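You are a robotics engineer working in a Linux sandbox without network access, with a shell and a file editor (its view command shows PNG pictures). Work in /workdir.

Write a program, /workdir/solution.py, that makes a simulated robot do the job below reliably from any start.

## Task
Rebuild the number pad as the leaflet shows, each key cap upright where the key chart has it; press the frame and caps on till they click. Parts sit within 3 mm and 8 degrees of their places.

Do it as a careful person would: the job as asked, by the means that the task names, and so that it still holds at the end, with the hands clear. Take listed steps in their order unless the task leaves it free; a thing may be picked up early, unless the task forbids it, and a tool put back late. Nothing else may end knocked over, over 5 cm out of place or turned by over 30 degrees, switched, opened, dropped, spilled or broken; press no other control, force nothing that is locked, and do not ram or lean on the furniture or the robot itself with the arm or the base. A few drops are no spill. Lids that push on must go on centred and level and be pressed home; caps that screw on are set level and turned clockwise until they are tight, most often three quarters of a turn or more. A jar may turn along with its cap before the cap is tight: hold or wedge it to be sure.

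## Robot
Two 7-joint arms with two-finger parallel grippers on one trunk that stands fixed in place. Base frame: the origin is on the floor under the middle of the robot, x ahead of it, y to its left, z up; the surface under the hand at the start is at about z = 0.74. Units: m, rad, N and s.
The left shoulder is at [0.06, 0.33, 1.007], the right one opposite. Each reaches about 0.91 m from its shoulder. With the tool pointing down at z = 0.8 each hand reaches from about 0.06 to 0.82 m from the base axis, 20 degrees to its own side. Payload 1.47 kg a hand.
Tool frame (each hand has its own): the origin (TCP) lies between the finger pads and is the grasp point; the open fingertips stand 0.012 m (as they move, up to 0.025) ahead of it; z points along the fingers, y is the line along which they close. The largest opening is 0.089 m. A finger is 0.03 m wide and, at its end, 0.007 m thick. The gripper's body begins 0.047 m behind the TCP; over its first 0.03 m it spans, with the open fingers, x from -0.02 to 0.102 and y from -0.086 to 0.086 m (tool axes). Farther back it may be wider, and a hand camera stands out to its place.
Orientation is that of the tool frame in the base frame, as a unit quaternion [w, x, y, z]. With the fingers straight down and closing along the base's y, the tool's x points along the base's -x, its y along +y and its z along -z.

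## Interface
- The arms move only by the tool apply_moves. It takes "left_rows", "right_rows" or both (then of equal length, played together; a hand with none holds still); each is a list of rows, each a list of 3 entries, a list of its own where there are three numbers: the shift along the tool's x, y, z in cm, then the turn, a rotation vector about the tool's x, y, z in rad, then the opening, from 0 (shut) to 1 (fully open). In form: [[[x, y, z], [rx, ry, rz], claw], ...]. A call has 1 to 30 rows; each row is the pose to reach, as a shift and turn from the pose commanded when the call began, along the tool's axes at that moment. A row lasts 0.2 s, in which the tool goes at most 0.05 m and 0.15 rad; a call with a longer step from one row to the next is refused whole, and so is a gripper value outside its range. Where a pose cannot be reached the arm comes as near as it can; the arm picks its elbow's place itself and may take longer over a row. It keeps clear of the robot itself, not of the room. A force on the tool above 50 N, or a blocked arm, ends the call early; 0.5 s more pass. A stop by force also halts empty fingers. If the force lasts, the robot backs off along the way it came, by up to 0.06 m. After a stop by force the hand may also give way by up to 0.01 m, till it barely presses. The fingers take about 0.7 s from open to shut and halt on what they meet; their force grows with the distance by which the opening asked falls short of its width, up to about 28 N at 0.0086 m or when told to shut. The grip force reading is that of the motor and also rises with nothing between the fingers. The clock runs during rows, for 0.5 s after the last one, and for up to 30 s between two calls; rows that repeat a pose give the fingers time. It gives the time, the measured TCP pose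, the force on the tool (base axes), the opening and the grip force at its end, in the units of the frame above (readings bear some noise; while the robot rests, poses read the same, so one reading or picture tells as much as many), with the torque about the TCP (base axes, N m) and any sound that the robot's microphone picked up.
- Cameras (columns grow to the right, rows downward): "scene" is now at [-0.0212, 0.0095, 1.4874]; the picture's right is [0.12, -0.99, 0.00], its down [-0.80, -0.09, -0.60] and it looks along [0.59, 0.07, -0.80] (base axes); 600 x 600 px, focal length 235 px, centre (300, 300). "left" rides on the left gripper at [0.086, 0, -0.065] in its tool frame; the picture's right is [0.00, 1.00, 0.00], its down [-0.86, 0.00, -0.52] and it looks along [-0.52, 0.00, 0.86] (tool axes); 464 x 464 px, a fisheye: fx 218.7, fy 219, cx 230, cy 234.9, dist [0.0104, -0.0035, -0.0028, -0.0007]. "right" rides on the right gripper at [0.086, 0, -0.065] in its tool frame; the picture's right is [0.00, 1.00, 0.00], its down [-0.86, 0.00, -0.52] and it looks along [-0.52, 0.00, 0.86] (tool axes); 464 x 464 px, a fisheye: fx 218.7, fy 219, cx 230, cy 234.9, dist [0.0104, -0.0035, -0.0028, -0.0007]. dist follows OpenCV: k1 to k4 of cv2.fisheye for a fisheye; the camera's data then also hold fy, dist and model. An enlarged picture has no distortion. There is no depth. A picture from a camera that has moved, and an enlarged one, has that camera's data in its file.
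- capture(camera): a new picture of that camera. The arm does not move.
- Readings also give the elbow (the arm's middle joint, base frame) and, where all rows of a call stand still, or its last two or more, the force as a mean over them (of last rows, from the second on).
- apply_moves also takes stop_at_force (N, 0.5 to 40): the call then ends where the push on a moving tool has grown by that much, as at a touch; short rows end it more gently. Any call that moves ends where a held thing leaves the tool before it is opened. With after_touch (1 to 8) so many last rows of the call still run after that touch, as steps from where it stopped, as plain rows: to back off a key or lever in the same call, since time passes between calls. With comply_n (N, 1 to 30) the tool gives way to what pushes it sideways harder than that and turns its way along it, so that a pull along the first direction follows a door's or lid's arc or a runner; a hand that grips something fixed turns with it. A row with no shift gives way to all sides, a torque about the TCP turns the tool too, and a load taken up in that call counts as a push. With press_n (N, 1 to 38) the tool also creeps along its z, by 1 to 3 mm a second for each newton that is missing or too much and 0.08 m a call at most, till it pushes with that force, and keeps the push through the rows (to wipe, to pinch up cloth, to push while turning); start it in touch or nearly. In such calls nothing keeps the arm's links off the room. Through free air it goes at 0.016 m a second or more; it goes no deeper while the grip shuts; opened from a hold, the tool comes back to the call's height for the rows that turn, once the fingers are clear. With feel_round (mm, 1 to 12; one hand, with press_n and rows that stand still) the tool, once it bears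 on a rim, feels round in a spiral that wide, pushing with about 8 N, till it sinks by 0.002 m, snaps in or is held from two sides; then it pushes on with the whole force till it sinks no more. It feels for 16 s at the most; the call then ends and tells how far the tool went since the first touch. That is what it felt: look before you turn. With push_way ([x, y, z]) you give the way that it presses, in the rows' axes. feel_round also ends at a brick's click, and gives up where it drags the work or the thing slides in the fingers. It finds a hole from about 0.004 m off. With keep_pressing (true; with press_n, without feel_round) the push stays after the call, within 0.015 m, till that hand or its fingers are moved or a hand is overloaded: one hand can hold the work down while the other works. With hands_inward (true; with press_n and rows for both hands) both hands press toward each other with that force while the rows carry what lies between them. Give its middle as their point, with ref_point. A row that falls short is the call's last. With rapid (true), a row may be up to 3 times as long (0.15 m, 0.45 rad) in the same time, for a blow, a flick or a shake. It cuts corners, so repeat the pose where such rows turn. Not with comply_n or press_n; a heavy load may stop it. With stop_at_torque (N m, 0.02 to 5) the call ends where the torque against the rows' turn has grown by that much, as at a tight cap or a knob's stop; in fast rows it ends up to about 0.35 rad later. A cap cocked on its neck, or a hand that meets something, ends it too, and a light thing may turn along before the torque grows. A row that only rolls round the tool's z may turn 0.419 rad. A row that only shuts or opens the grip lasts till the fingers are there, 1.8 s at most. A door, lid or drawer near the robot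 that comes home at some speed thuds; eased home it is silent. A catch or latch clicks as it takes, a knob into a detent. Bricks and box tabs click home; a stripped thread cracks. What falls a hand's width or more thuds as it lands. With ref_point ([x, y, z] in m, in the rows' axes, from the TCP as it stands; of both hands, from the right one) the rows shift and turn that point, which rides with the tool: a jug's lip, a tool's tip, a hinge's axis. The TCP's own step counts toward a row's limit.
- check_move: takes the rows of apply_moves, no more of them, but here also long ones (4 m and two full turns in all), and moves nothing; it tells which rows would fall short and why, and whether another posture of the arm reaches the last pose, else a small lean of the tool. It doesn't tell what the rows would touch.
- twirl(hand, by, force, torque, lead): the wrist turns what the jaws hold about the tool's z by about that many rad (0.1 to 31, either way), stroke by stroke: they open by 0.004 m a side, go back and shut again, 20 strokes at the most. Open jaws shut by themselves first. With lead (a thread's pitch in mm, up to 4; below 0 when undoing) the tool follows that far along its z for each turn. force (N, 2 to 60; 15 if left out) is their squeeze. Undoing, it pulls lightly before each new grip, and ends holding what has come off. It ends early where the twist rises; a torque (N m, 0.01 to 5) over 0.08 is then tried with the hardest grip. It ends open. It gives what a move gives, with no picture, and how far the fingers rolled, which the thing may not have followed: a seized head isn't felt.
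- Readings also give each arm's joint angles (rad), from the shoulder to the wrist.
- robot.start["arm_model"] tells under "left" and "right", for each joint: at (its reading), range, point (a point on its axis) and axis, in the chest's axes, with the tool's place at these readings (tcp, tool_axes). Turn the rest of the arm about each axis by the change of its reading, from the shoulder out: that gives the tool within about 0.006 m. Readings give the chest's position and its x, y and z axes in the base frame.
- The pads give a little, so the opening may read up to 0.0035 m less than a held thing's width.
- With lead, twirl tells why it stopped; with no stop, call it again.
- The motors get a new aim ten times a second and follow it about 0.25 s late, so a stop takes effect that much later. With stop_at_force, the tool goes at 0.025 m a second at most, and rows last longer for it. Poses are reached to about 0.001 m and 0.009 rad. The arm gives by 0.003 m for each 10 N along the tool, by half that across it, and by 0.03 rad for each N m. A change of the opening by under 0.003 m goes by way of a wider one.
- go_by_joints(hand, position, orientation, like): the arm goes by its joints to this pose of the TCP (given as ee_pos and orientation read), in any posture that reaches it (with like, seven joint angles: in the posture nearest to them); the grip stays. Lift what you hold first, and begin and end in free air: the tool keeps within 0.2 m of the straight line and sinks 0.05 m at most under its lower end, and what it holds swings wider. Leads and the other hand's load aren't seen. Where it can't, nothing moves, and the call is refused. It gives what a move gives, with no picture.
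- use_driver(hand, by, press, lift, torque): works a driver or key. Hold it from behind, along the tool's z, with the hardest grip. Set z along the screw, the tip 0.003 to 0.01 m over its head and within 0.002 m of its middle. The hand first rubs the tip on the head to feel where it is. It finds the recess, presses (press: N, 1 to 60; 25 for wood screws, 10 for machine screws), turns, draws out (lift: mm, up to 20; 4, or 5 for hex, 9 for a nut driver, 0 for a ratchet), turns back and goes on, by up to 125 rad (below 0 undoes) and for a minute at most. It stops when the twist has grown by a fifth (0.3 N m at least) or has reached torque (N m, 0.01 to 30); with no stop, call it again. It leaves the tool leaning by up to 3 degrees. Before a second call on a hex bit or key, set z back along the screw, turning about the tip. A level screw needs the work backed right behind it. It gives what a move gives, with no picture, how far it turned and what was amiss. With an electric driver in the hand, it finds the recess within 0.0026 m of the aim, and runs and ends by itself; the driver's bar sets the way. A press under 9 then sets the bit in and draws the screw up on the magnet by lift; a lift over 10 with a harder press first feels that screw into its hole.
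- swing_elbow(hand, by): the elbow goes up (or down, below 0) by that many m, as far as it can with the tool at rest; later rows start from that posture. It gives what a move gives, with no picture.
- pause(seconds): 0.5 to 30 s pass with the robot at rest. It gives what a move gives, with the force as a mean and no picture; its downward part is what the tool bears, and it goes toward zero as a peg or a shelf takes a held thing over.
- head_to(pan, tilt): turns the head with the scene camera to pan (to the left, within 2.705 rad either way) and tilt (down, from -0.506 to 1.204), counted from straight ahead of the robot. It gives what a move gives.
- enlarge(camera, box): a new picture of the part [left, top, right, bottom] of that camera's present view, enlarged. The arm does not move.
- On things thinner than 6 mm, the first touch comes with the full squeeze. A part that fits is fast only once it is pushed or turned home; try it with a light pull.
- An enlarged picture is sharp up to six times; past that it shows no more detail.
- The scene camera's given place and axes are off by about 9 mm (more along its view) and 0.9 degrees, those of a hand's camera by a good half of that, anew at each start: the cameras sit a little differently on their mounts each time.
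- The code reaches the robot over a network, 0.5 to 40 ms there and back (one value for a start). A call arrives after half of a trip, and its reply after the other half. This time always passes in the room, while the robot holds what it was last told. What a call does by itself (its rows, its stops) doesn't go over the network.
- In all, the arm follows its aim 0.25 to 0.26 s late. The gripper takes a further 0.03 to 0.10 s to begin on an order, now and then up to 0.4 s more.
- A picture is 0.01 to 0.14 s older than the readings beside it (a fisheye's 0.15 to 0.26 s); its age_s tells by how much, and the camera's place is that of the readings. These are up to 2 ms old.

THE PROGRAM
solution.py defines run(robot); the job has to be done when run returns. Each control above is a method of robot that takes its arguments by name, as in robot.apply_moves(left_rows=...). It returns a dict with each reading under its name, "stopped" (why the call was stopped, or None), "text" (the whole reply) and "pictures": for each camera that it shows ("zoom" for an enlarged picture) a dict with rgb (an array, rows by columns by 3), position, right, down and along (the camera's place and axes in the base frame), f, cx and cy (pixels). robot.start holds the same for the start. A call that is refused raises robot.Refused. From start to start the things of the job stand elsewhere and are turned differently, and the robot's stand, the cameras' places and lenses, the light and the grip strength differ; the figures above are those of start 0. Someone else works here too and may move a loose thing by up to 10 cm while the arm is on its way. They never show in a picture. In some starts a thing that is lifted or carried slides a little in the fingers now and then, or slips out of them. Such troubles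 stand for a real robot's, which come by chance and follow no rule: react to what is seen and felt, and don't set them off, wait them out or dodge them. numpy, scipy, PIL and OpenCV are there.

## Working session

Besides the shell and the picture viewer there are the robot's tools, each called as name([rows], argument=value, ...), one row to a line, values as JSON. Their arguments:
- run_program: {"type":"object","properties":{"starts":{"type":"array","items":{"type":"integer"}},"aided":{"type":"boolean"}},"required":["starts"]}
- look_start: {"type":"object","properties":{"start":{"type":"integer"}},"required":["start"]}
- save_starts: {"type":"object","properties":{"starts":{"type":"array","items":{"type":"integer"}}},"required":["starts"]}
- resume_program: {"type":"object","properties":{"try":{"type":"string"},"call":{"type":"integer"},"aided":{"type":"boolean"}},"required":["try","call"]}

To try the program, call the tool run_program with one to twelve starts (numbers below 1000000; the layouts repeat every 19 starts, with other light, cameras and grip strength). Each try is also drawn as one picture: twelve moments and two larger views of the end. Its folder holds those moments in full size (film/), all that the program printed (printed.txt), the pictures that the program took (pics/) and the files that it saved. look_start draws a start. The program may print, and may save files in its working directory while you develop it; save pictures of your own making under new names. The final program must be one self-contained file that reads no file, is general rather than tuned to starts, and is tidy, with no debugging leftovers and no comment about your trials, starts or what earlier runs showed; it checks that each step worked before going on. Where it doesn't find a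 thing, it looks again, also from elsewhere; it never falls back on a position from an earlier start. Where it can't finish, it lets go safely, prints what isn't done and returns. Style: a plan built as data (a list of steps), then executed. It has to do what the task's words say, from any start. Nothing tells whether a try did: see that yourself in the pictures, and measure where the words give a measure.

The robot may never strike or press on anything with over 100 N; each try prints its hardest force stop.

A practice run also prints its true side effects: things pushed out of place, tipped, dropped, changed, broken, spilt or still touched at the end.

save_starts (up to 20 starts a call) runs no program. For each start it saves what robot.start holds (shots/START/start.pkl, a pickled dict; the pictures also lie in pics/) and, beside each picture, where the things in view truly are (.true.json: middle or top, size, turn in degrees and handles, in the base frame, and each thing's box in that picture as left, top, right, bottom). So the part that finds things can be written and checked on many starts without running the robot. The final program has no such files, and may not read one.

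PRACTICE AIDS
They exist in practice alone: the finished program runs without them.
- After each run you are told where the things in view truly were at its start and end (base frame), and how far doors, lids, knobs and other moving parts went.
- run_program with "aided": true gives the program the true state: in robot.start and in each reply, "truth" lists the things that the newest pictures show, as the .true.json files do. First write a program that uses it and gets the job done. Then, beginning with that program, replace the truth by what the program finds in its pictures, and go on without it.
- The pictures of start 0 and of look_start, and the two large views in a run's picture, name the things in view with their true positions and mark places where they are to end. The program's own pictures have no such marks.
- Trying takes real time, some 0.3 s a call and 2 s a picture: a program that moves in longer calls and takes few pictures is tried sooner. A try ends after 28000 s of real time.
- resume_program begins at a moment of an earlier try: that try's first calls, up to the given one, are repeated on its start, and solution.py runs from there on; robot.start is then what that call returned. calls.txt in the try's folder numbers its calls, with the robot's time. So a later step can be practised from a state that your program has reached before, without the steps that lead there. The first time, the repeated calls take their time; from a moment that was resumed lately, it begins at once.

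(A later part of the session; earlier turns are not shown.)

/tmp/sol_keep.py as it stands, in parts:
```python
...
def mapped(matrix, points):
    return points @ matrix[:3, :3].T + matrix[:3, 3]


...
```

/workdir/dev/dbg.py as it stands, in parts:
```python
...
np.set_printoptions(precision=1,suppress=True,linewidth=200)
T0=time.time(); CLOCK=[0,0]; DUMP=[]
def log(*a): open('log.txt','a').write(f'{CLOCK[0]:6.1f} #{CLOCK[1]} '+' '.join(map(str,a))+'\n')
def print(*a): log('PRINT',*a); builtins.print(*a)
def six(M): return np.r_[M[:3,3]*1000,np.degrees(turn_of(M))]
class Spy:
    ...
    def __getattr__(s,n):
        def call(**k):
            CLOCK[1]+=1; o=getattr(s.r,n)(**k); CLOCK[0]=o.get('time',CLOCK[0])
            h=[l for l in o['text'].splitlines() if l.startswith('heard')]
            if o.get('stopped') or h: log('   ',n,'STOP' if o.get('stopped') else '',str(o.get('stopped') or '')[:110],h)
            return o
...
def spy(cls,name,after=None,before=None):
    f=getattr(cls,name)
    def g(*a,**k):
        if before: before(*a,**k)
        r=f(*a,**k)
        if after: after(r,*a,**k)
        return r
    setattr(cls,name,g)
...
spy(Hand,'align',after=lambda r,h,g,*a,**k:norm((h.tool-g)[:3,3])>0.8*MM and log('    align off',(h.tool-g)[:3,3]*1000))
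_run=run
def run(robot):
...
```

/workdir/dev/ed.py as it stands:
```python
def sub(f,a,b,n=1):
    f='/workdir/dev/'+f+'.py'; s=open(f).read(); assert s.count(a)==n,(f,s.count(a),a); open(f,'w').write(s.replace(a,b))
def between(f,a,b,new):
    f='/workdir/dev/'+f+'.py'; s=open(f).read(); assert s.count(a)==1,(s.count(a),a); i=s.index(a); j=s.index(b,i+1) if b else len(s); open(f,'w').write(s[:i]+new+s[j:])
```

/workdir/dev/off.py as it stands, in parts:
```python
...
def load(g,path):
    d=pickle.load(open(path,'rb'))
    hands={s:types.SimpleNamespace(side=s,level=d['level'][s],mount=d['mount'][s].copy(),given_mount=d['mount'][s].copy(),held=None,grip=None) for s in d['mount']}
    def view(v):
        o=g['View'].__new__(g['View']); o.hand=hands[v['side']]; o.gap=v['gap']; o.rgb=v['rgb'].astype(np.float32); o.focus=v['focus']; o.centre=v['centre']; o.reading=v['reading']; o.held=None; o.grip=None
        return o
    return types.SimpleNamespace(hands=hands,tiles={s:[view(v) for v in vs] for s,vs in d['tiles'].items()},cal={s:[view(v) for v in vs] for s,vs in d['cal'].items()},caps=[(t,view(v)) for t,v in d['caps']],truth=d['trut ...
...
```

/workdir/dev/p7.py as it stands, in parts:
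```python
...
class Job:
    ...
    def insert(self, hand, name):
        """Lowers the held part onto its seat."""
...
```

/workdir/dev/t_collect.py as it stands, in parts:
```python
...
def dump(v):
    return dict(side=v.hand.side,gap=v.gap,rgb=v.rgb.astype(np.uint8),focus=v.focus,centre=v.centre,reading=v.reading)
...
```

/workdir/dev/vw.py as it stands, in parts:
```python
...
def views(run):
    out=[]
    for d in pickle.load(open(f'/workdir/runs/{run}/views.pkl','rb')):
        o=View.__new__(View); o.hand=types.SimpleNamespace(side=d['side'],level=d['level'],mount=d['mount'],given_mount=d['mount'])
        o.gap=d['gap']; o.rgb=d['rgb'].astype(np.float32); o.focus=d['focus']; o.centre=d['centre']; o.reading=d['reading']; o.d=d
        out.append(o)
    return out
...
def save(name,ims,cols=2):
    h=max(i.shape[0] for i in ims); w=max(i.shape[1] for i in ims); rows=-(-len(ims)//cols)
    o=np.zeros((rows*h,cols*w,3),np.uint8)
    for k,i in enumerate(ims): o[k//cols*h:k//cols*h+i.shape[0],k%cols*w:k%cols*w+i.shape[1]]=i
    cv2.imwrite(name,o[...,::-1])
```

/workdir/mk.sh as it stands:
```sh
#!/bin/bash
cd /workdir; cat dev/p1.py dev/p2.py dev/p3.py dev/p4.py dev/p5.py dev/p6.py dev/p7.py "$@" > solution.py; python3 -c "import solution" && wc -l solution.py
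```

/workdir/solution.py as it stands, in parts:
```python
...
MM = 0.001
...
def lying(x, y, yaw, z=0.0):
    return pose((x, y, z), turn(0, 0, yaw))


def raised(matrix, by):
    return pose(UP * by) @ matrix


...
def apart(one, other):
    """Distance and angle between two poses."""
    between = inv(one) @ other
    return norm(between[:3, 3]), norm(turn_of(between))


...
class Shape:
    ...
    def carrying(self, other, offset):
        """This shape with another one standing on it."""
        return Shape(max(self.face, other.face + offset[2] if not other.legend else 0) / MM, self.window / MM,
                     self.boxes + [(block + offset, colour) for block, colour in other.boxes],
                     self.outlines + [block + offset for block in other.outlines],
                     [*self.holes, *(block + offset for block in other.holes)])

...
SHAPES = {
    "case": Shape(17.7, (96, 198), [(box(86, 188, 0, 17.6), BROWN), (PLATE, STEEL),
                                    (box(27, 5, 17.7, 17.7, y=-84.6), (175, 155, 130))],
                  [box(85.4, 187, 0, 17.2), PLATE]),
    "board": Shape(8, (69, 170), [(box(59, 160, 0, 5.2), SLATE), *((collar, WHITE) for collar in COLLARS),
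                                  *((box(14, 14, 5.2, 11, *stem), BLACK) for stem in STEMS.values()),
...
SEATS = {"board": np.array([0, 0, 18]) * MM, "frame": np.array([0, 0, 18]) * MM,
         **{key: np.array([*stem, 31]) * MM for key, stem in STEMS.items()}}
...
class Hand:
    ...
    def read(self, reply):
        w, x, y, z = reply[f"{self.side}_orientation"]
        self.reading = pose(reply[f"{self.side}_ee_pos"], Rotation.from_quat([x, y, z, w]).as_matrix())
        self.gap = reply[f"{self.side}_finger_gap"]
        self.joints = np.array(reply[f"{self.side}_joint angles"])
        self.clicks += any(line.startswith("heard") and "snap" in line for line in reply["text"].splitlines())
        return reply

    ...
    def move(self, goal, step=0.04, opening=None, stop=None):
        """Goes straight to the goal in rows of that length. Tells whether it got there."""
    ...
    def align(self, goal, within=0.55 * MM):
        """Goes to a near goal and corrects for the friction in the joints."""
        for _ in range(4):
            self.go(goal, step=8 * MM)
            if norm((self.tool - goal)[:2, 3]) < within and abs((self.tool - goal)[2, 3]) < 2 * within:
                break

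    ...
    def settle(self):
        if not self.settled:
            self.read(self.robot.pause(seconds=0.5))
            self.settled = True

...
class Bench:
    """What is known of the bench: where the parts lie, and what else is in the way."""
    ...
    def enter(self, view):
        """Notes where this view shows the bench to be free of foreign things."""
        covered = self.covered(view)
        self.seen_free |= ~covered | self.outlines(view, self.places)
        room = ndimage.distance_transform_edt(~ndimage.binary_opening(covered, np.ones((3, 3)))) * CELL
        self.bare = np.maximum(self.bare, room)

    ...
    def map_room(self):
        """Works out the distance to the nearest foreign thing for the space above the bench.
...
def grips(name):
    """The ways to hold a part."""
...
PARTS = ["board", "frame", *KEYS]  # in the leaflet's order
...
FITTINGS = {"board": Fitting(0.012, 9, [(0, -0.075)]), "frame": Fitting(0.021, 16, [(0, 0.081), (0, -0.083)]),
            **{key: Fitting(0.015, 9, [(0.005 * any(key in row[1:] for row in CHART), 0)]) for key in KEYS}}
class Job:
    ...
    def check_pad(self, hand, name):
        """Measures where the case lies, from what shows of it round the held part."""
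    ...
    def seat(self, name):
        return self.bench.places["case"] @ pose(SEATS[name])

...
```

```bash
cd /workdir/runs; f(){ grep -v "rec \[" 019_start$1/log.txt | sed 's/the force on the tool changed by as much as was asked.*/force/; s/apply_moves STOP stopped in//' | cut -c1-130; }; for s in 40 41 42 43 44 45 46 47 50 55; do echo == $s; f $s | sed -n '/PICK board/,/PICK 7/p' | grep -v -E "picked|align off" | head -24 | cut -c8-; done
```

```text
== 40
#157 PICK board right cost 2.4 rank 0.0 final [566.  69.]
#173   grip share 0.98 [-0.1  0.7  0.3  0.5  0.1 -0. ] gap 58.8
#176   pad share 1.00 [ 0.1  0.  -0.   0.   0.   0. ] grain 0.40
#180   inserted board [-0.   0.5 -0.3  0.5 -0.   0. ]
#187   home board True ('0.99', array([ 0. , -0.2, -0. , -0. , -0. , -0.1]))
#187 PICK frame left cost 0.9 rank 0.0 final [650.3 175.7]
#208   grip share 0.90 [-0.1 -2.4 -0.9  0.1 -0.2  0.2] gap 86.1
#211   pad share 0.95 [ 0.2 -1.1  0.   0.  -0.  -0.1] grain 0.43
#215 PRINT Trouble while trying to press the frame on: the left hand did not get to where it was going.
#215 RECOVER
#217   set down [650. 180.]
#221      row 6 (left hand): force
#264 PICK frame left cost 0.9 rank 0.0 final [649.3 179.7]
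#273      row 11 (left hand): force
#274 PICK frame left cost 1.3 rank 1.0 final [649.8 179.2]
#277 PRINT Trouble while trying to press the frame on: frame is not where it was.
#277 RECOVER
#319 PICK frame right cost 1.9 rank 0.0 final [605.8 103. ]
#334   grip share 0.97 [-0.1 -1.9  0.6  0.4 -0.1  0.4] gap 86.0
#337   pad share 0.92 [ 0.2  0.6 -0.  -0.  -0.  -0. ] grain 0.45
#341     apply_moves   ['heard: snap']
#342   inserted frame [-0.1 -0.3 -0.4 -0.1 -0.2  0.2]
#349   home frame True ('0.99', array([ 0.1, -0.1, -0. , -0. ,  0. ,  0. ]))
#349 PICK 7 right cost 0.9 rank 0.0 final [ 500.3 -119.8]
== 41
#128 PICK board left cost 0.5 rank 0.0 final [697.9 174.7]
#141   grip share 0.90 [-0.1 -1.6  1.  -0.3  0.9 -0.3] gap 59.3
#144   pad share 0.97 [ 0.2  0.  -0.  -0.   0.  -0.1] grain 0.40
#147      row 8 (left hand): force
#151   grip share 0.93 [-0.1 -1.6  0.8 -0.1  1.2 -0.2] gap 59.3
#154   pad share 0.98 [ 0.2 -0.7 -0.  -0.   0.   0.1] grain 0.39
#158   inserted board [-0.6 -0.3  0.1 -0.   0.4  0. ]
#165   home board True ('0.97', array([-0.6, -0.1, -0. ,  0. , -0. ,  0. ]))
#165 PICK frame left cost 2.2 rank 0.0 final [725.8 322.1]
#181   grip share 0.93 [ 0.1 -1.6 -1.  -0.2  0.7  0.1] gap 86.2
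#184   pad share 0.94 [-0.5 -0.4  0.  -0.  -0.  -0.1] grain 0.44
#186     apply_moves   ['heard: snap']
#187   inserted frame [ 0.6  0.8 -0.1  0.1  0.1  0.2]
#194   home frame True ('0.98', array([ 0.3,  0.9, -0. ,  0. ,  0. , -0. ]))
#194 PICK 7 right cost 0.7 rank 0.0 final [ 653.7 -227.3]
== 42
#125 PICK board left cost 2.7 rank 0.0 final [613.   87.9]
#144   grip share 0.96 [-0.3 -1.  -0.7  0.2  0.4 -0.2] gap 59.0
#147   pad share 0.97 [-0.1  0.   0.   0.  -0.  -0.2] grain 0.40
#149      row 9 (left hand): force
#153   grip share 0.93 [-0.2 -0.6 -0.3  0.5  0.3 -0.2] gap 59.0
#156   pad share 1.00 [-0.4  0.3 -0.  -0.   0.  -0. ] grain 0.40
#161      row 9 (left hand): force
#165   grip share 0.94 [-0.3 -0.7 -0.4  0.5  0.3 -0.2] gap 59.0
#168   pad share 1.00 [ 0.4  0.  -0.  -0.   0.   0. ] grain 0.40
#171      row 7 (left hand): force
#175   grip share 0.91 [-0.4 -0.7 -0.2  0.4  1.1 -0.3] gap 59.0
#178   pad share 1.00 [-0.1  0.   0.   0.  -0.  -0. ] grain 0.40
#181      row 11 (left hand): force
#182   inserted board [-0.6 -0.8  1.2  0.  -0.2 -0.1]
#189   home board True ('0.97', array([-0.2, -1. , -0. ,  0. , -0. , -0.1]))
#189 PICK frame left cost 0.6 rank 0.0 final [521.8 234.6]
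#203   grip share 0.90 [-0.3  0.7 -0.2 -0.2  0.   0.2] gap 86.0
#206   pad share 0.96 [-0.1 -1.3 -0.   0.   0.  -0.1] grain 0.44
#208     apply_moves   ['heard: snap']
#209   inserted frame [ 0.1  0.8  0.1  0.1 -0.1  0.1]
#216   home frame True ('0.99', array([ 0.1,  0.7, -0. , -0. , -0. ,  0.1]))
#216 PICK 7 right cost 8.1 rank 2.2 stage [737.5 -17.2]
== 43
#128 PICK board left cost 0.7 rank 0.0 final [596.3 165.5]
#142   grip share 0.97 [-0.  -0.6 -0.4  0.4 -0.2  0.2] gap 59.3
#145   pad share 1.00 [-0.1 -0.6  0.   0.  -0.  -0.1] grain 0.40
#147      row 10 (left hand): force
#151   grip share 0.98 [ 0.  -0.4 -0.2  0.6 -0.5  0.2] gap 59.3
#154   pad share 0.95 [ 0.  0.  0.  0. -0.  0.] grain 0.40
#157   inserted board [ 0.1 -0.2 -0.2 -0.1  0.2  0. ]
#164   home board True ('0.97', array([ 0.4,  0.2, -0. ,  0. , -0. , -0. ]))
#164 PICK frame left cost 0.4 rank 0.0 final [526.4 302.9]
#183   grip share 0.95 [ 0.1 -0.2 -0.6  0.1  0.   0. ] gap 86.1
#186   pad share 0.97 [ 0.3  1.2  0.   0.  -0.  -0. ] grain 0.44
#190 PRINT Trouble while trying to press the frame on: the left hand did not get to where it was going.
#190 RECOVER
#192   set down [530. 300.]
#196      row 7 (left hand): force
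#239 PICK frame left cost 0.4 rank 0.0 final [530.3 299.9]
#255   grip share 0.95 [-0.   0.3  0.   0.6 -0.4 -0. ] gap 86.0
#258   pad share 0.98 [ 0.2  0.4 -0.   0.  -0.  -0. ] grain 0.44
#260     apply_moves   ['heard: snap']
#261   inserted frame [-0.1 -1.2 -0.1 -0.  -0.3 -0. ]
#268   home frame True ('1.00', array([-0.1, -1.1, -0. , -0. , -0. , -0. ]))
#268 PICK 7 right cost 1.6 rank 0.2 final [ 711.9 -184.3]
== 44
#192 PICK board left cost 0.7 rank 0.0 final [670.6 120.3]
#205 PRINT Trouble while trying to set the switch board on the case's pegs: board has slipped out of the fingers.
#205 RECOVER
#207      row 1 (left hand): the held thing left the tool; the commanded pose is now the measured one []
#249 PRINT Trouble while trying to set the switch board on the case's pegs: case is not where it was.
#249 RECOVER
#291 PRINT Trouble while trying to set the switch board on the case's pegs: case is not where it was.
#291 RECOVER
#334 PRINT Trouble while trying to set the switch board on the case's pegs: case is not where it was.
#334 RECOVER
#376 PRINT Trouble while trying to set the switch board on the case's pegs: case is not where it was.
#376 RECOVER
#418 PRINT Trouble while trying to set the switch board on the case's pegs: case is not where it was.
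#418 RECOVER
#422 PRINT Not done: set the switch board on the case's pegs; press the frame on; press on the cap 7; press on the cap 8; p
#422 END real 928 {'left': np.float64(0.7407999999999999), 'right': np.float64(0.7406999999999999)}
== 45
#133 PICK board right cost 0.6 rank 0.0 final [527.  131.7]
#146   grip share 0.99 [-0.   0.5 -1.1  0.4 -0.2  0.3] gap 59.1
#149   pad share 0.97 [ 0.2 -0.   0.   0.  -0.   0. ] grain 0.40
#152   inserted board [-0.3  1.2 -0.2  0.1  0.1  0. ]
#159   home board True ('1.00', array([ 0.1,  0.4, -0. , -0. ,  0. , -0.1]))
#159 PICK frame left cost 1.4 rank 0.0 final [608.9 267.8]
#181   grip share 0.97 [-0.3  0.3  0.4  0.2 -0.2  0.3] gap 85.9
#184   pad share 0.94 [-0.3  0.2  0.   0.  -0.  -0.3] grain 0.45
#186     apply_moves   ['heard: snap']
#187   inserted frame [-0.2 -0.9 -0.   0.1 -0.1  0. ]
#194   home frame True ('0.98', array([ 0.3, -0.3, -0. ,  0. , -0. , -0. ]))
#194 PICK 7 left cost 0.7 rank 0.0 final [342.4 -90.9]
== 46
#132 PICK board left cost 0.7 rank 0.0 final [610.6 158.2]
#144   grip share 0.96 [ 0.2 -1.2 -0.5  0.3 -0.2 -0.2] gap 59.1
#147   pad share 0.85 [-0.   0.   0.   0.   0.  -0.1] grain 0.41
#149      row 10 (left hand): force
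#153   grip share 0.96 [-0.1 -1.2 -0.3  0.4  0.8 -0.1] gap 59.1
#156   pad share 0.88 [ 0.2  0.  -0.  -0.  -0.   0. ] grain 0.41
#162   inserted board [-0.3 -0.7  0.2 -0.   0.2  0. ]
#169   home board True ('0.98', array([-0.1, -0.7, -0. ,  0. ,  0. , -0. ]))
#169 PICK frame left cost 3.3 rank 2.5 final [605.2 341.8]
#187   grip share 0.69 [-1.1 -1.1 -0.5 -0.4 -0.2 -0.8] gap 54.1
#190   pad share 0.97 [-0.2  0.9 -0.  -0.   0.   0. ] grain 0.50
#193   inserted frame [-0.2 -0.5  2.6 -0.  -0.4 -0.3]
#208   pressed frame False
#211   home frame True ('1.00', array([ 0.2, -0.9,  0. , -0. ,  0. , -0.1]))
#211 PICK 7 left cost 0.4 rank 0.0 final [413.2  70.6]
== 47
#133 PICK board left cost 1.1 rank 0.0 final [601.1 112.8]
#151   grip share 0.93 [ 0.3 -0.5  0.3  0.  -0.3 -0.2] gap 58.8
#154   pad share 0.97 [ 0.1  0.  -0.  -0.   0.  -0.2] grain 0.40
#156      row 11 (left hand): force
#157   inserted board [ 0.1 -0.5  0.4  0.  -0.  -0. ]
#164   home board True ('0.98', array([ 0.1, -0.5, -0. , -0. , -0. ,  0. ]))
#164 PICK frame left cost 0.7 rank 0.0 final [581.7 254.9]
#183   grip share 0.96 [-0.2 -0.4 -0.3  0.1  0.2  0.2] gap 86.0
#186   pad share 0.95 [-0.2  0.4  0.   0.  -0.   0. ] grain 0.44
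#188     apply_moves   ['heard: snap']
#189   inserted frame [-0.  -0.5 -0.1 -0.   0.2  0. ]
#196   home frame True ('0.99', array([ 0. , -0.5,  0. ,  0. , -0. ,  0. ]))
#196 PICK 7 right cost 3.6 rank 0.5 final [619.8 -62.1]
== 50
#182 PICK board left cost 0.8 rank 0.0 final [698.  164.8]
#196   grip share 0.98 [-0.1  0.2 -0.9 -0.3  0.1  0.1] gap 59.1
#199   pad share 0.97 [-0.  -0.  -0.  -0.  -0.  -0.1] grain 0.42
#201      row 10 (left hand): force
#205   grip share 0.94 [-0.1  0.8 -0.2  0.2  0.2  0.1] gap 59.1
#208   pad share 1.00 [-0.1  0.  -0.  -0.  -0.   0.1] grain 0.42
#211   inserted board [ 0.1  0.1  0.8  0.1  0.  -0. ]
#218   home board True ('0.96', array([ 0.2, -0.2, -0. ,  0. , -0. , -0.1]))
#218 PICK frame left cost 0.6 rank 0.0 final [670.9 307.9]
#235   grip share 0.95 [ 0.1 -0.3  0.   0.1 -0.1 -0.2] gap 86.3
#238   pad share 0.98 [ 0.4  0.7  0.   0.   0.  -0. ] grain 0.47
#244   grip share 0.94 [ 0.1 -0.3  0.   0.1 -0.1 -0.1] gap 86.3
#247   pad share 0.97 [ 0.1  0.1  0.   0.   0.  -0. ] grain 0.47
#251 PRINT Trouble while trying to press the frame on: the left hand did not get to where it was going.
#251 RECOVER
#253   set down [670. 310.]
#257      row 7 (left hand): force
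#298 PICK frame left cost 0.9 rank 0.0 final [670.9 310.4]
#314   grip share 0.95 [ 0.1 -0.   0.1  0.1 -0.   0.2] gap 86.1
#317   pad share 0.98 [ 0.2  0.7  0.   0.  -0.   0. ] grain 0.46
#321 PRINT Trouble while trying to press the frame on: the left hand did not get to where it was going.
#321 RECOVER
#323   set down [670. 310.]
#368 PICK frame left cost 0.9 rank 0.0 final [670.6 310. ]
== 55
#221 PICK board left cost 1.8 rank 0.0 final [693.7 112.9]
#234   grip share 0.98 [ 0.3  0.5 -0.5  0.  -0.1  0.3] gap 59.3
#237   pad share 1.00 [ 0.2  0.   0.   0.  -0.   0. ] grain 0.40
#239      row 9 (left hand): force
#243   grip share 0.94 [0.2 1.1 0.1 0.6 0.1 0.3] gap 59.3
#246   pad share 0.97 [-0.1 -0.   0.   0.   0.  -0. ] grain 0.40
#249   inserted board [ 0.1 -0.2  0.4  0.2  0.   0.2]
#256   home board True ('0.97', array([-0.1, -0.9, -0. , -0. ,  0. ,  0.2]))
#256 PICK frame left cost 0.3 rank 0.0 final [706.5 223.3]
#273   grip share 0.93 [ 0.1  0.  -0.3 -0.   0.3  0.1] gap 85.9
#276   pad share 0.97 [-0.1 -1.  -0.   0.  -0.   0.1] grain 0.44
#278     apply_moves   ['heard: snap']
#279   inserted frame [-0.   0.7 -0.1  0.1  0.1 -0.1]
#286   home frame True ('0.95', array([ 0.1,  0.5,  0. , -0. ,  0. , -0.1]))
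#286 PICK 7 right cost 4.0 rank 2.4 stage [ 818.4 -266.7]
```

```bash
cd /workdir/runs; f(){ grep -v "rec \[" 019_start$1/log.txt | sed 's/the force on the tool changed by as much as was asked.*/force/; s/apply_moves STOP stopped in//' | cut -c1-170; }; for s in 38 43 46; do echo == $s; f $s | grep -B5 -A1 -m1 "left the tool"; done; for s in 42 47; do echo == $s; grep -B14 -m1 "does not sit home" 019_start$s/log.txt | cut -c1-150; done; echo == 45; f 45 | grep -B9 -m1 "did not get"; ls 019_start38/film; grep -n -B12 -A3 "^2[01][0-9] " 019_start44/calls.txt | sed -n 9,24p
```

```text
== 38
 532.6 #451     apply_moves   ['heard: snap']
 533.8 #452   pressed 7 True
 535.7 #455   home 7 True ('0.96', array([-0. ,  0.1, -0. , -0. , -0. ,  0.2]))
 535.7 #455 PICK 8 left cost 0.4 rank 0.0 final [376.3  48.5]
 549.0 #467   picked True gap 16.1
 553.0 #471     go_by_joints STOP stopped (left hand): the held thing left the tool; the commanded pose is now the measured one []
 553.0 #471 PRINT Trouble while trying to press on the cap 8: the left arm stopped (left hand): the held thing left the tool; the commanded pose is now the measured one.
== 43
 698.6 #595     apply_moves   ['heard: snap']
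 699.7 #596   pressed 2 True
 701.5 #599   home 2 True ('0.95', array([ 0.5,  0.8, -0. ,  0. ,  0. ,  0.8]))
 701.5 #599 PICK 3 right cost 1.0 rank 0.0 final [464.7  93.4]
 712.0 #609   picked True gap 17.6
 714.2 #611     go_by_joints STOP stopped (right hand): the held thing left the tool; the commanded pose is now the measured one ['heard: thud']
 714.2 #611 PRINT Trouble while trying to press on the cap 3: the right arm stopped (right hand): the held thing left the tool; the commanded pose is now the measured one
== 46
 565.0 #479 PICK 2 right cost 2.6 rank 1.0 stage [611.6 -32.6]
 578.6 #488   picked True gap 17.4
 578.6 #488   set down [550. -50.]
 586.3 #495 PICK 2 right cost 1.2 rank 0.0 final [550. -50.]
 596.3 #504   picked True gap 17.4
 601.0 #506     go_by_joints STOP stopped (right hand): the held thing left the tool; the commanded pose is now the measured one ['heard: thud']
 601.0 #506 PRINT Trouble while trying to press on the cap 2: the right arm stopped (right hand): the held thing left the tool; the commanded pose is now the measured one
== 42
 529.3 #426   pad share 0.92 [ 0.1  0.2  0.   0.  -0.   0. ] grain 0.32
 534.1 #429     apply_moves STOP stopped in row 13 (right hand): the force on the tool changed by as much as was asked; the commanded pose now  []
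 535.1 #430   inserted 9 [-0.   0.5  3.6 -0.   0.2 -0.1]
 544.6 #439     apply_moves   ['heard: snap']
 545.6 #440   pressed 9 True
 547.4 #443     rec ['7', '8'] [654.4 -29.4] ('9', 1.12, array([-0.6,  0.1,  0. ,  0. , -0. ,  5.6])) grain 0.11
 547.4 #443   home 9 False ('0.73', array([-0.1, -0.2,  0. ,  0. ,  0. ,  3.6]))
 550.0 #446     align off [-0.1  0.5 -0.7]
 553.1 #448   pressed 9 False
 554.9 #451     rec ['7', '8'] [654.4 -29.4] ('9', 1.13, array([-0.7, -0. , -0. ,  0. , -0. ,  5.6])) grain 0.11
 554.9 #451   home 9 False ('0.95', array([-0.1,  0.8, -0. , -0. ,  0. ,  5.6]))
 560.5 #456   pressed 9 False
 562.4 #459     rec ['7', '8'] [654.4 -29.4] ('9', 1.13, array([-0.8,  0.2, -0. ,  0. , -0. ,  5.6])) grain 0.11
 562.4 #459   home 9 False ('0.76', array([ 0.1, -0.3, -0. ,  0. , -0. ,  2.3]))
 562.4 #459 PRINT Trouble while trying to press on the cap 9: 9 does not sit home.
== 47
 667.9 #558   picked True gap 17.7
 673.5 #563   grip share 0.93 [ 0.5 -0.2 -0.2  0.  -0.1 -0. ] gap 17.7
 675.9 #566   pad share 0.91 [-0.2 -0.3 -0.  -0.  -0.  -0. ] grain 0.36
 678.1 #569     align off [-0.   0.2 -0.9]
 681.3 #570     apply_moves STOP stopped in row 12 (right hand): the force on the tool changed by as much as was asked; the commanded pose now  ['hear
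 682.3 #571   inserted 3 [-0.1 -0.2  0.8 -0.  -0.  -0.1]
 687.9 #578     rec ['7', '8'] [428.3 -32.6] ('3', 1.13, array([ 2.4,  1.1, -0. , -0. , -0. ,  0.5])) grain 0.11
 687.9 #578   home 3 False ('1.00', array([-0. , -0.1, -0. , -0. , -0. ,  0.5]))
 694.6 #584   pressed 3 False
 696.4 #587     rec ['7', '8'] [428.3 -32.6] ('3', 1.13, array([ 2.4,  1.2, -0. , -0. , -0. ,  0.9])) grain 0.11
 696.4 #587   home 3 False ('1.00', array([-0. , -0. , -0. , -0. , -0. ,  0.9]))
 702.5 #592   pressed 3 False
 704.4 #595     rec ['7', '8'] [428.3 -32.6] ('3', 1.13, array([ 2.3,  1.1, -0. , -0. , -0. ,  0.9])) grain 0.11
 704.4 #595   home 3 False ('1.00', array([-0.1, -0.1, -0. , -0. , -0. ,  0.9]))
 704.4 #595 PRINT Trouble while trying to press on the cap 3: 3 does not sit home.
== 45
 235.3 #184   pad share 0.94 [-0.3  0.2  0.   0.  -0.  -0.3] grain 0.45
 240.0 #186     apply_moves   ['heard: snap']
 241.1 #187   inserted frame [-0.2 -0.9 -0.   0.1 -0.1  0. ]
 247.0 #194   home frame True ('0.98', array([ 0.3, -0.3, -0. ,  0. , -0. , -0. ]))
 247.0 #194 PICK 7 left cost 0.7 rank 0.0 final [342.4 -90.9]
 260.0 #204   picked True gap 15.7
 267.0 #210   grip share 1.00 [-0.9  0.2 -0.4  0.2  0.6 -0.2] gap 15.7
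 269.5 #213   pad share 0.88 [ 0.  -0.9  0.  -0.  -0.   0. ] grain 0.31
 274.3 #216   inserted 7 [ 1.2  0.8  3.3  0.6 -0.2  0.2]
 277.9 #219 PRINT Trouble while trying to press on the cap 7: the left hand did not get to where it was going.
00_0s.png
01_33s.png
02_70s.png
03_107s.png
04_154s.png
05_216s.png
06_302s.png
07_417s.png
08_575s.png
09_673s.png
10_788s.png
11_909s.png
196-196 253.3 s apply_moves
197-197 254.2 s apply_moves
198-198 255.0 s apply_moves
199-199 255.7 s apply_moves
200:200 256.4 s apply_moves
201:201 258.7 s apply_moves
202:202 260.3 s apply_moves
203:203 261.4 s pause
204:204 262.6 s apply_moves
205:205 263.6 s go_by_joints
206:206 264.6 s pause
207:207 265.3 s apply_moves
208:208 266.3 s pause
209:209 267.7 s go_by_joints
210:210 269.1 s go_by_joints
211:211 270.5 s go_by_joints
```

```bash
cd /workdir; cat > /tmp/a.py <<'E'
import sys; sys.path.insert(0,'/workdir/dev')
from vw import *
ims=[]
for s in (38,43,46,44):
    V=views(f'019_start{s}')
    c=[v for v in V if v.d['who'][-2:]==['scan','picture_of'] or 'measure_case' in v.d['who']]
    c=[v for v in c if norm(v.d['points'].mean(0)[:2]-V[-1].d['places']['case'][:2,3])<0.03]
    v=c[-1]; print(s,v.d['who'],v.focus)
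    l=mapped(inv(v.camera),V[-1].d['places']['case'][:3,3][None]+[0,0,.03])[0]; p=(l[:2]/l[2]*v.focus+v.centre).astype(int)
    ims.append(cv2.resize(v.rgb.astype(np.uint8),None,fx=2,fy=2,interpolation=cv2.INTER_CUBIC))
save('/tmp/o.png',ims,2)
E
python3 /tmp/a.py
```

```text
38 ['survey', 'scan', 'picture_of'] 486.2
43 ['survey', 'scan', 'picture_of'] 486.8
46 ['survey', 'scan', 'picture_of'] 481.1
44 ['measure_case', 'inspect', 'picture_of'] 331.2
```

View /tmp/o.png

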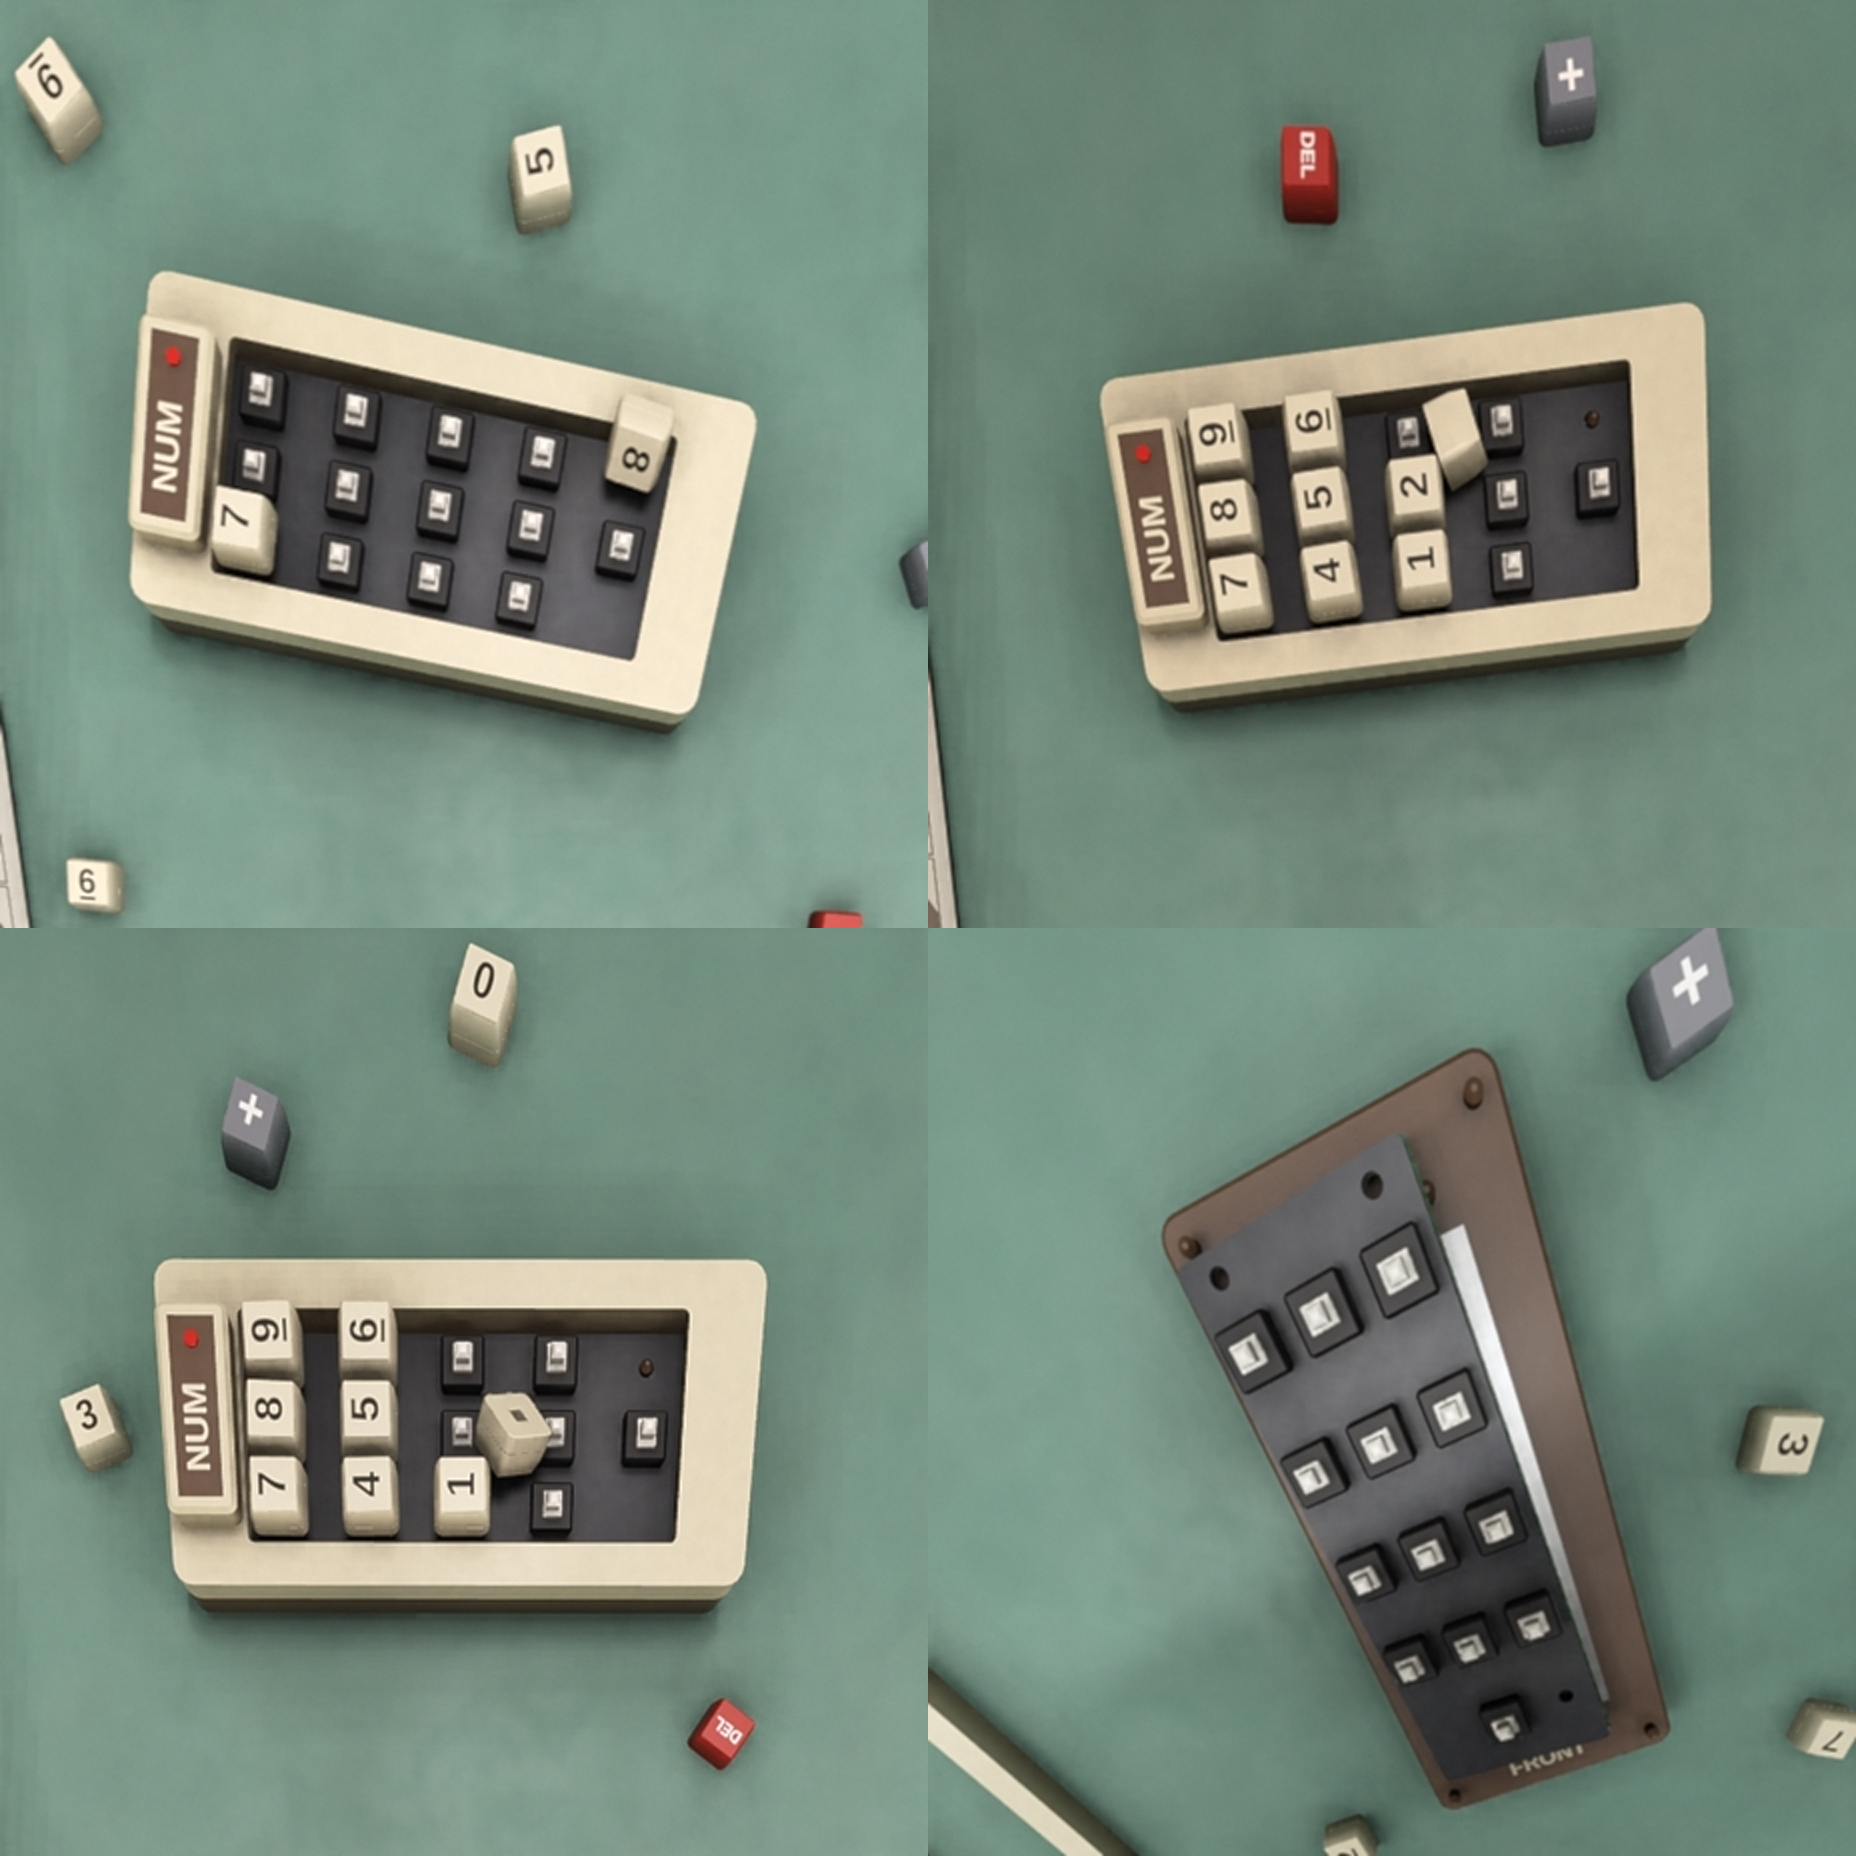

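```bash
cd /workdir; cat > dev/mkres.py <<'E'
"""usage: mkres.py RUN CALL SCRIPT  -> solution.py that restores the job's state and runs SCRIPT's experiment(job)"""
import sys,pickle,base64,zlib,os,subprocess
sys.path.insert(0,'/workdir/dev')
from vw import *
run,call,script=sys.argv[1],int(sys.argv[2]),sys.argv[3]
folder=f'/workdir/runs/{run}'; start=int(run.split('start')[1])
if os.path.exists(folder+'/ckpt.pkl'):
    C=pickle.load(open(folder+'/ckpt.pkl','rb')); c=[c for c in C if c['call']<=call][-1]; state=dict(c,start=C[0]['start']); print('checkpoint',c['call'],c['where'])
else:
    V=[v for v in views(run) if v.d['call']<=call]; d=V[-1].d
    s0=pickle.load(open(f'/workdir/shots/{start%19}/start.pkl','rb'))
    for p in s0['pictures'].values(): p['rgb']=np.zeros((464,1))
    b=Bench(); S=[i for i,v in enumerate(V) if v.d['who'][-1:]==['survey']][-3:]
    b.places=V[min(len(V)-1,[i for i,v in enumerate(V) if i>S[-1] and 'survey' not in v.d['who']][0])].d['places']
    fitted=[n for n in PARTS if n not in d['wanted']]
    for i in S: b.enter(V[i])
    hands={s:[dict(mount=v.d['mount'],level=v.d['level']) for v in V if v.d['side']==s][-1] for s in('left','right')}
    state=dict(start=s0,places=d['places'],wanted=d['wanted'],fitted=fitted,seen_free=b.seen_free,hands=hands,held=d['held'] and (d['side'],d['held'],d['grip']))
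    print('from views',d['call'],d['who'],d['held'])
blob=base64.b64encode(zlib.compress(pickle.dumps(state))).decode()
open('/tmp/state_part.py','w').write(f'\nSTATE={blob!r}\n')
subprocess.run(['/workdir/mk.sh','dev/dbg.py','/tmp/state_part.py','dev/resume.py',script])
E
cat > dev/resume.py <<'E'

import base64,zlib
def restore(robot):
    st=pickle.loads(zlib.decompress(base64.b64decode(STATE))); spy_=Spy(robot); now=robot.start; spy_.start=st['start']; job=Job(spy_)
    if 'left_ee_pos' not in now: now=robot.pause(seconds=0.5)
    for s,h in job.hands.items():
        h.mount,h.level=st['hands'][s]['mount'],st['hands'][s]['level']; h.read(now); h.aim=h.tool; h.opening=h.gap
    job.wanted=list(st['wanted']); job.bench.places=dict(st['places']); job.bench.seen_free=st['seen_free']; job.bench.map_room()
    for n in st['fitted']: job.bench.shapes['case']=job.bench.shapes['case'].carrying(SHAPES[n],SEATS[n])
    if hasattr(job,'fitted'): job.fitted=list(st['fitted'])
    if st['held']:
        s,n,grip=st['held']; h=job.hands[s]; h.held,h.grip,h.opening=job.bench.shapes[n],grip,0
        job.carried=n,min(grips(n),key=lambda g:sum(np.multiply(apart(g.tool,inv(grip)),[1,0.05]))),lying(0.5,0.2,0)
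    return job
def run(robot):
    try: experiment(restore(robot))
    finally: finish()
E
python3 - <<'E'
import sys; sys.path.insert(0,'/workdir/dev')
from ed import *
between('dbg','_run=run',None,'''CKPT=[]
def checkpoint(j,where):
    held=[(s,j.carried[0],h.grip) for s,h in j.hands.items() if h.held]
    c=dict(call=CLOCK[1],where=where,places=dict(j.bench.places),wanted=list(j.wanted),fitted=list(getattr(j,'fitted',[n for n in PARTS if n not in j.wanted])),seen_free=j.bench.seen_free,hands={s:dict(mount=h.mount,level=h.level) for s,h in j.hands.items()},held=held[0] if held else None)
    if not CKPT:
        c['start']=dict(j.robot.start,pictures={k:dict(p,rgb=np.zeros((464,1))) for k,p in j.robot.start['pictures'].items()})
    CKPT.append(c)
for _n in ('fetch','recover','insert','press','calibrate','pick_up'): spy(Job,_n,before=lambda j,*a,_n=_n,**k:checkpoint(j,(_n,*[x for x in a if isinstance(x,str)])))
def finish():
    log('END real %.0f'%(time.time()-T0)); pickle.dump(DUMP,open('views.pkl','wb')); pickle.dump(CKPT,open('ckpt.pkl','wb'))
_run=run
def run(robot):
    try: _run(Spy(robot))
    finally: finish()
''')
sub('dbg',"            h=[l for l","            TRACE.write(f'#{CLOCK[1]} {n} '+str({a:(b if not a.endswith('rows') else (len(b),np.round(b[-1][0],2).tolist(),np.round(b[-1][1],3).tolist(),round(b[-1][2],3))) for a,b in k.items() if a not in('like','box','orientation')})+' -> '+' | '.join(l for l in o['text'].splitlines() if not any(w in l for w in('elbow','chest','head pan','picture')))+'\\n'); TRACE.flush()\n            h=[l for l")
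sub('dbg',"T0=time.time();","TRACE=open('trace.txt','w') if 'runs' in __import__('os').getcwd() or __import__('os').getcwd()!='/workdir' else None\nT0=time.time();")
E
cat > /tmp/e1.py <<'E'

def experiment(job):
    side=[s for s,h in job.hands.items() if h.held][0]; hand=job.hands[side]; name=job.carried[0]
    job.check_pad(hand,name); fitting=FITTINGS[name]
    def tool(height): return raised(job.seat(name)@inv(hand.grip),height)
    hand.align(tool(fitting.approach)); print('aligned',six(inv(tool(fitting.approach))@hand.tool))
    print(hand.move(tool(-3*MM),step=1.5*MM,stop=fitting.force)); hand.settle(); print('at',six(inv(tool(0))@hand.tool))
    print(hand.move(raised(hand.aim,0.022),step=0.01)); print('at',six(inv(tool(0))@hand.tool))
E
python3 dev/mkres.py 019_start50 247 /tmp/e1.py; sed -n 244,253p runs/019_start50/calls.txt
```

```text
1351 solution.py
from views 247 ['install', 'insert', 'check_pad'] frame
244 307.2 s enlarge
245 307.9 s apply_moves
246 308.9 s pause
247 308.9 s enlarge
248 309.6 s apply_moves
249 313.4 s apply_moves
250 314.4 s pause
251 315.4 s apply_moves
252 316.4 s pause
253 317.8 s apply_moves
```

resume_program(try="019_start50", call=247)

```text
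start 50: the program ran to its end; ended at 319 s after 6 calls; force stops 0; side effects: np frame is still touched; picture: runs/020_start50/film.png
truly, at the start (base frame, m): keypad case middle [0.701, 0.028, 0.753], turned -88.0 degrees; switch board middle [0.698, 0.164, 0.746], turned -94.0 degrees; top frame middle [0.67, 0.307, 0.752], turned 97.0 degrees; key cap middle [0.802, 0.102, 0.746], turned 78.0 degrees; key cap middle [0.754, -0.244, 0.746], turned 9.0 degrees; key cap middle [0.574, 0.212, 0.746], turned 170.0 degrees; key cap middle [0.737, -0.131, 0.746], turned 41.0 degrees; key cap middle [0.636, -0.092, 0.746], turned 16.0 degrees; key cap middle [0.549, 0.078, 0.746], turned 131.0 degrees; key cap middle [0.712, -0.299, 0.746], turned 129.0 degrees; key cap middle [0.778, -0.195, 0.746], turned 154.0 degrees; key cap middle [0.437, -0.083, 0.746], turned 171.0 degrees; key cap middle [0.517, 0.013, 0.746], turned -34.0 degrees; key cap middle [0.551, -0.106, 0.746], turned 131.0 degrees; key cap middle [0.763, -0.047, 0.746], turned 154.0 degrees; key cap middle [0.61, -0.23, 0.746], turned 90.0 degrees
truly, at the end (base frame, m): keypad case middle [0.631, 0.051, 0.753], turned -88.0 degrees; switch board middle [0.632, 0.05, 0.763], turned -88.0 degrees; top frame middle [0.633, 0.051, 0.798], turned -88.0 degrees; key cap middle [0.802, 0.102, 0.746], turned 78.0 degrees; key cap middle [0.754, -0.244, 0.746], turned 9.0 degrees; key cap middle [0.574, 0.212, 0.746], turned 170.0 degrees; key cap middle [0.737, -0.131, 0.746], turned 41.0 degrees; key cap middle [0.636, -0.092, 0.746], turned 16.0 degrees; key cap middle [0.481, 0.08, 0.746], turned 132.0 degrees; key cap middle [0.712, -0.299, 0.746], turned 129.0 degrees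; key cap middle [0.778, -0.195, 0.746], turned 154.0 degrees; key cap middle [0.437, -0.083, 0.746], turned 171.0 degrees; key cap middle [0.49, -0.008, 0.746], turned -33.0 degrees; key cap middle [0.551, -0.106, 0.746], turned 131.0 degrees; key cap middle [0.61, -0.23, 0.746], turned 90.0 degrees; leaflet middle [0.93, 0.161, 0.873], turned -89.0 degrees
aligned [-0.2  0.4 -0.   0.1 -0.   0.3]
False
at [-0.2 -0.3 -4.5  0.1 -0.  -0.3]
True
at [ -0.4  -0.  -26.7   0.1   0.1  -0.3]
```

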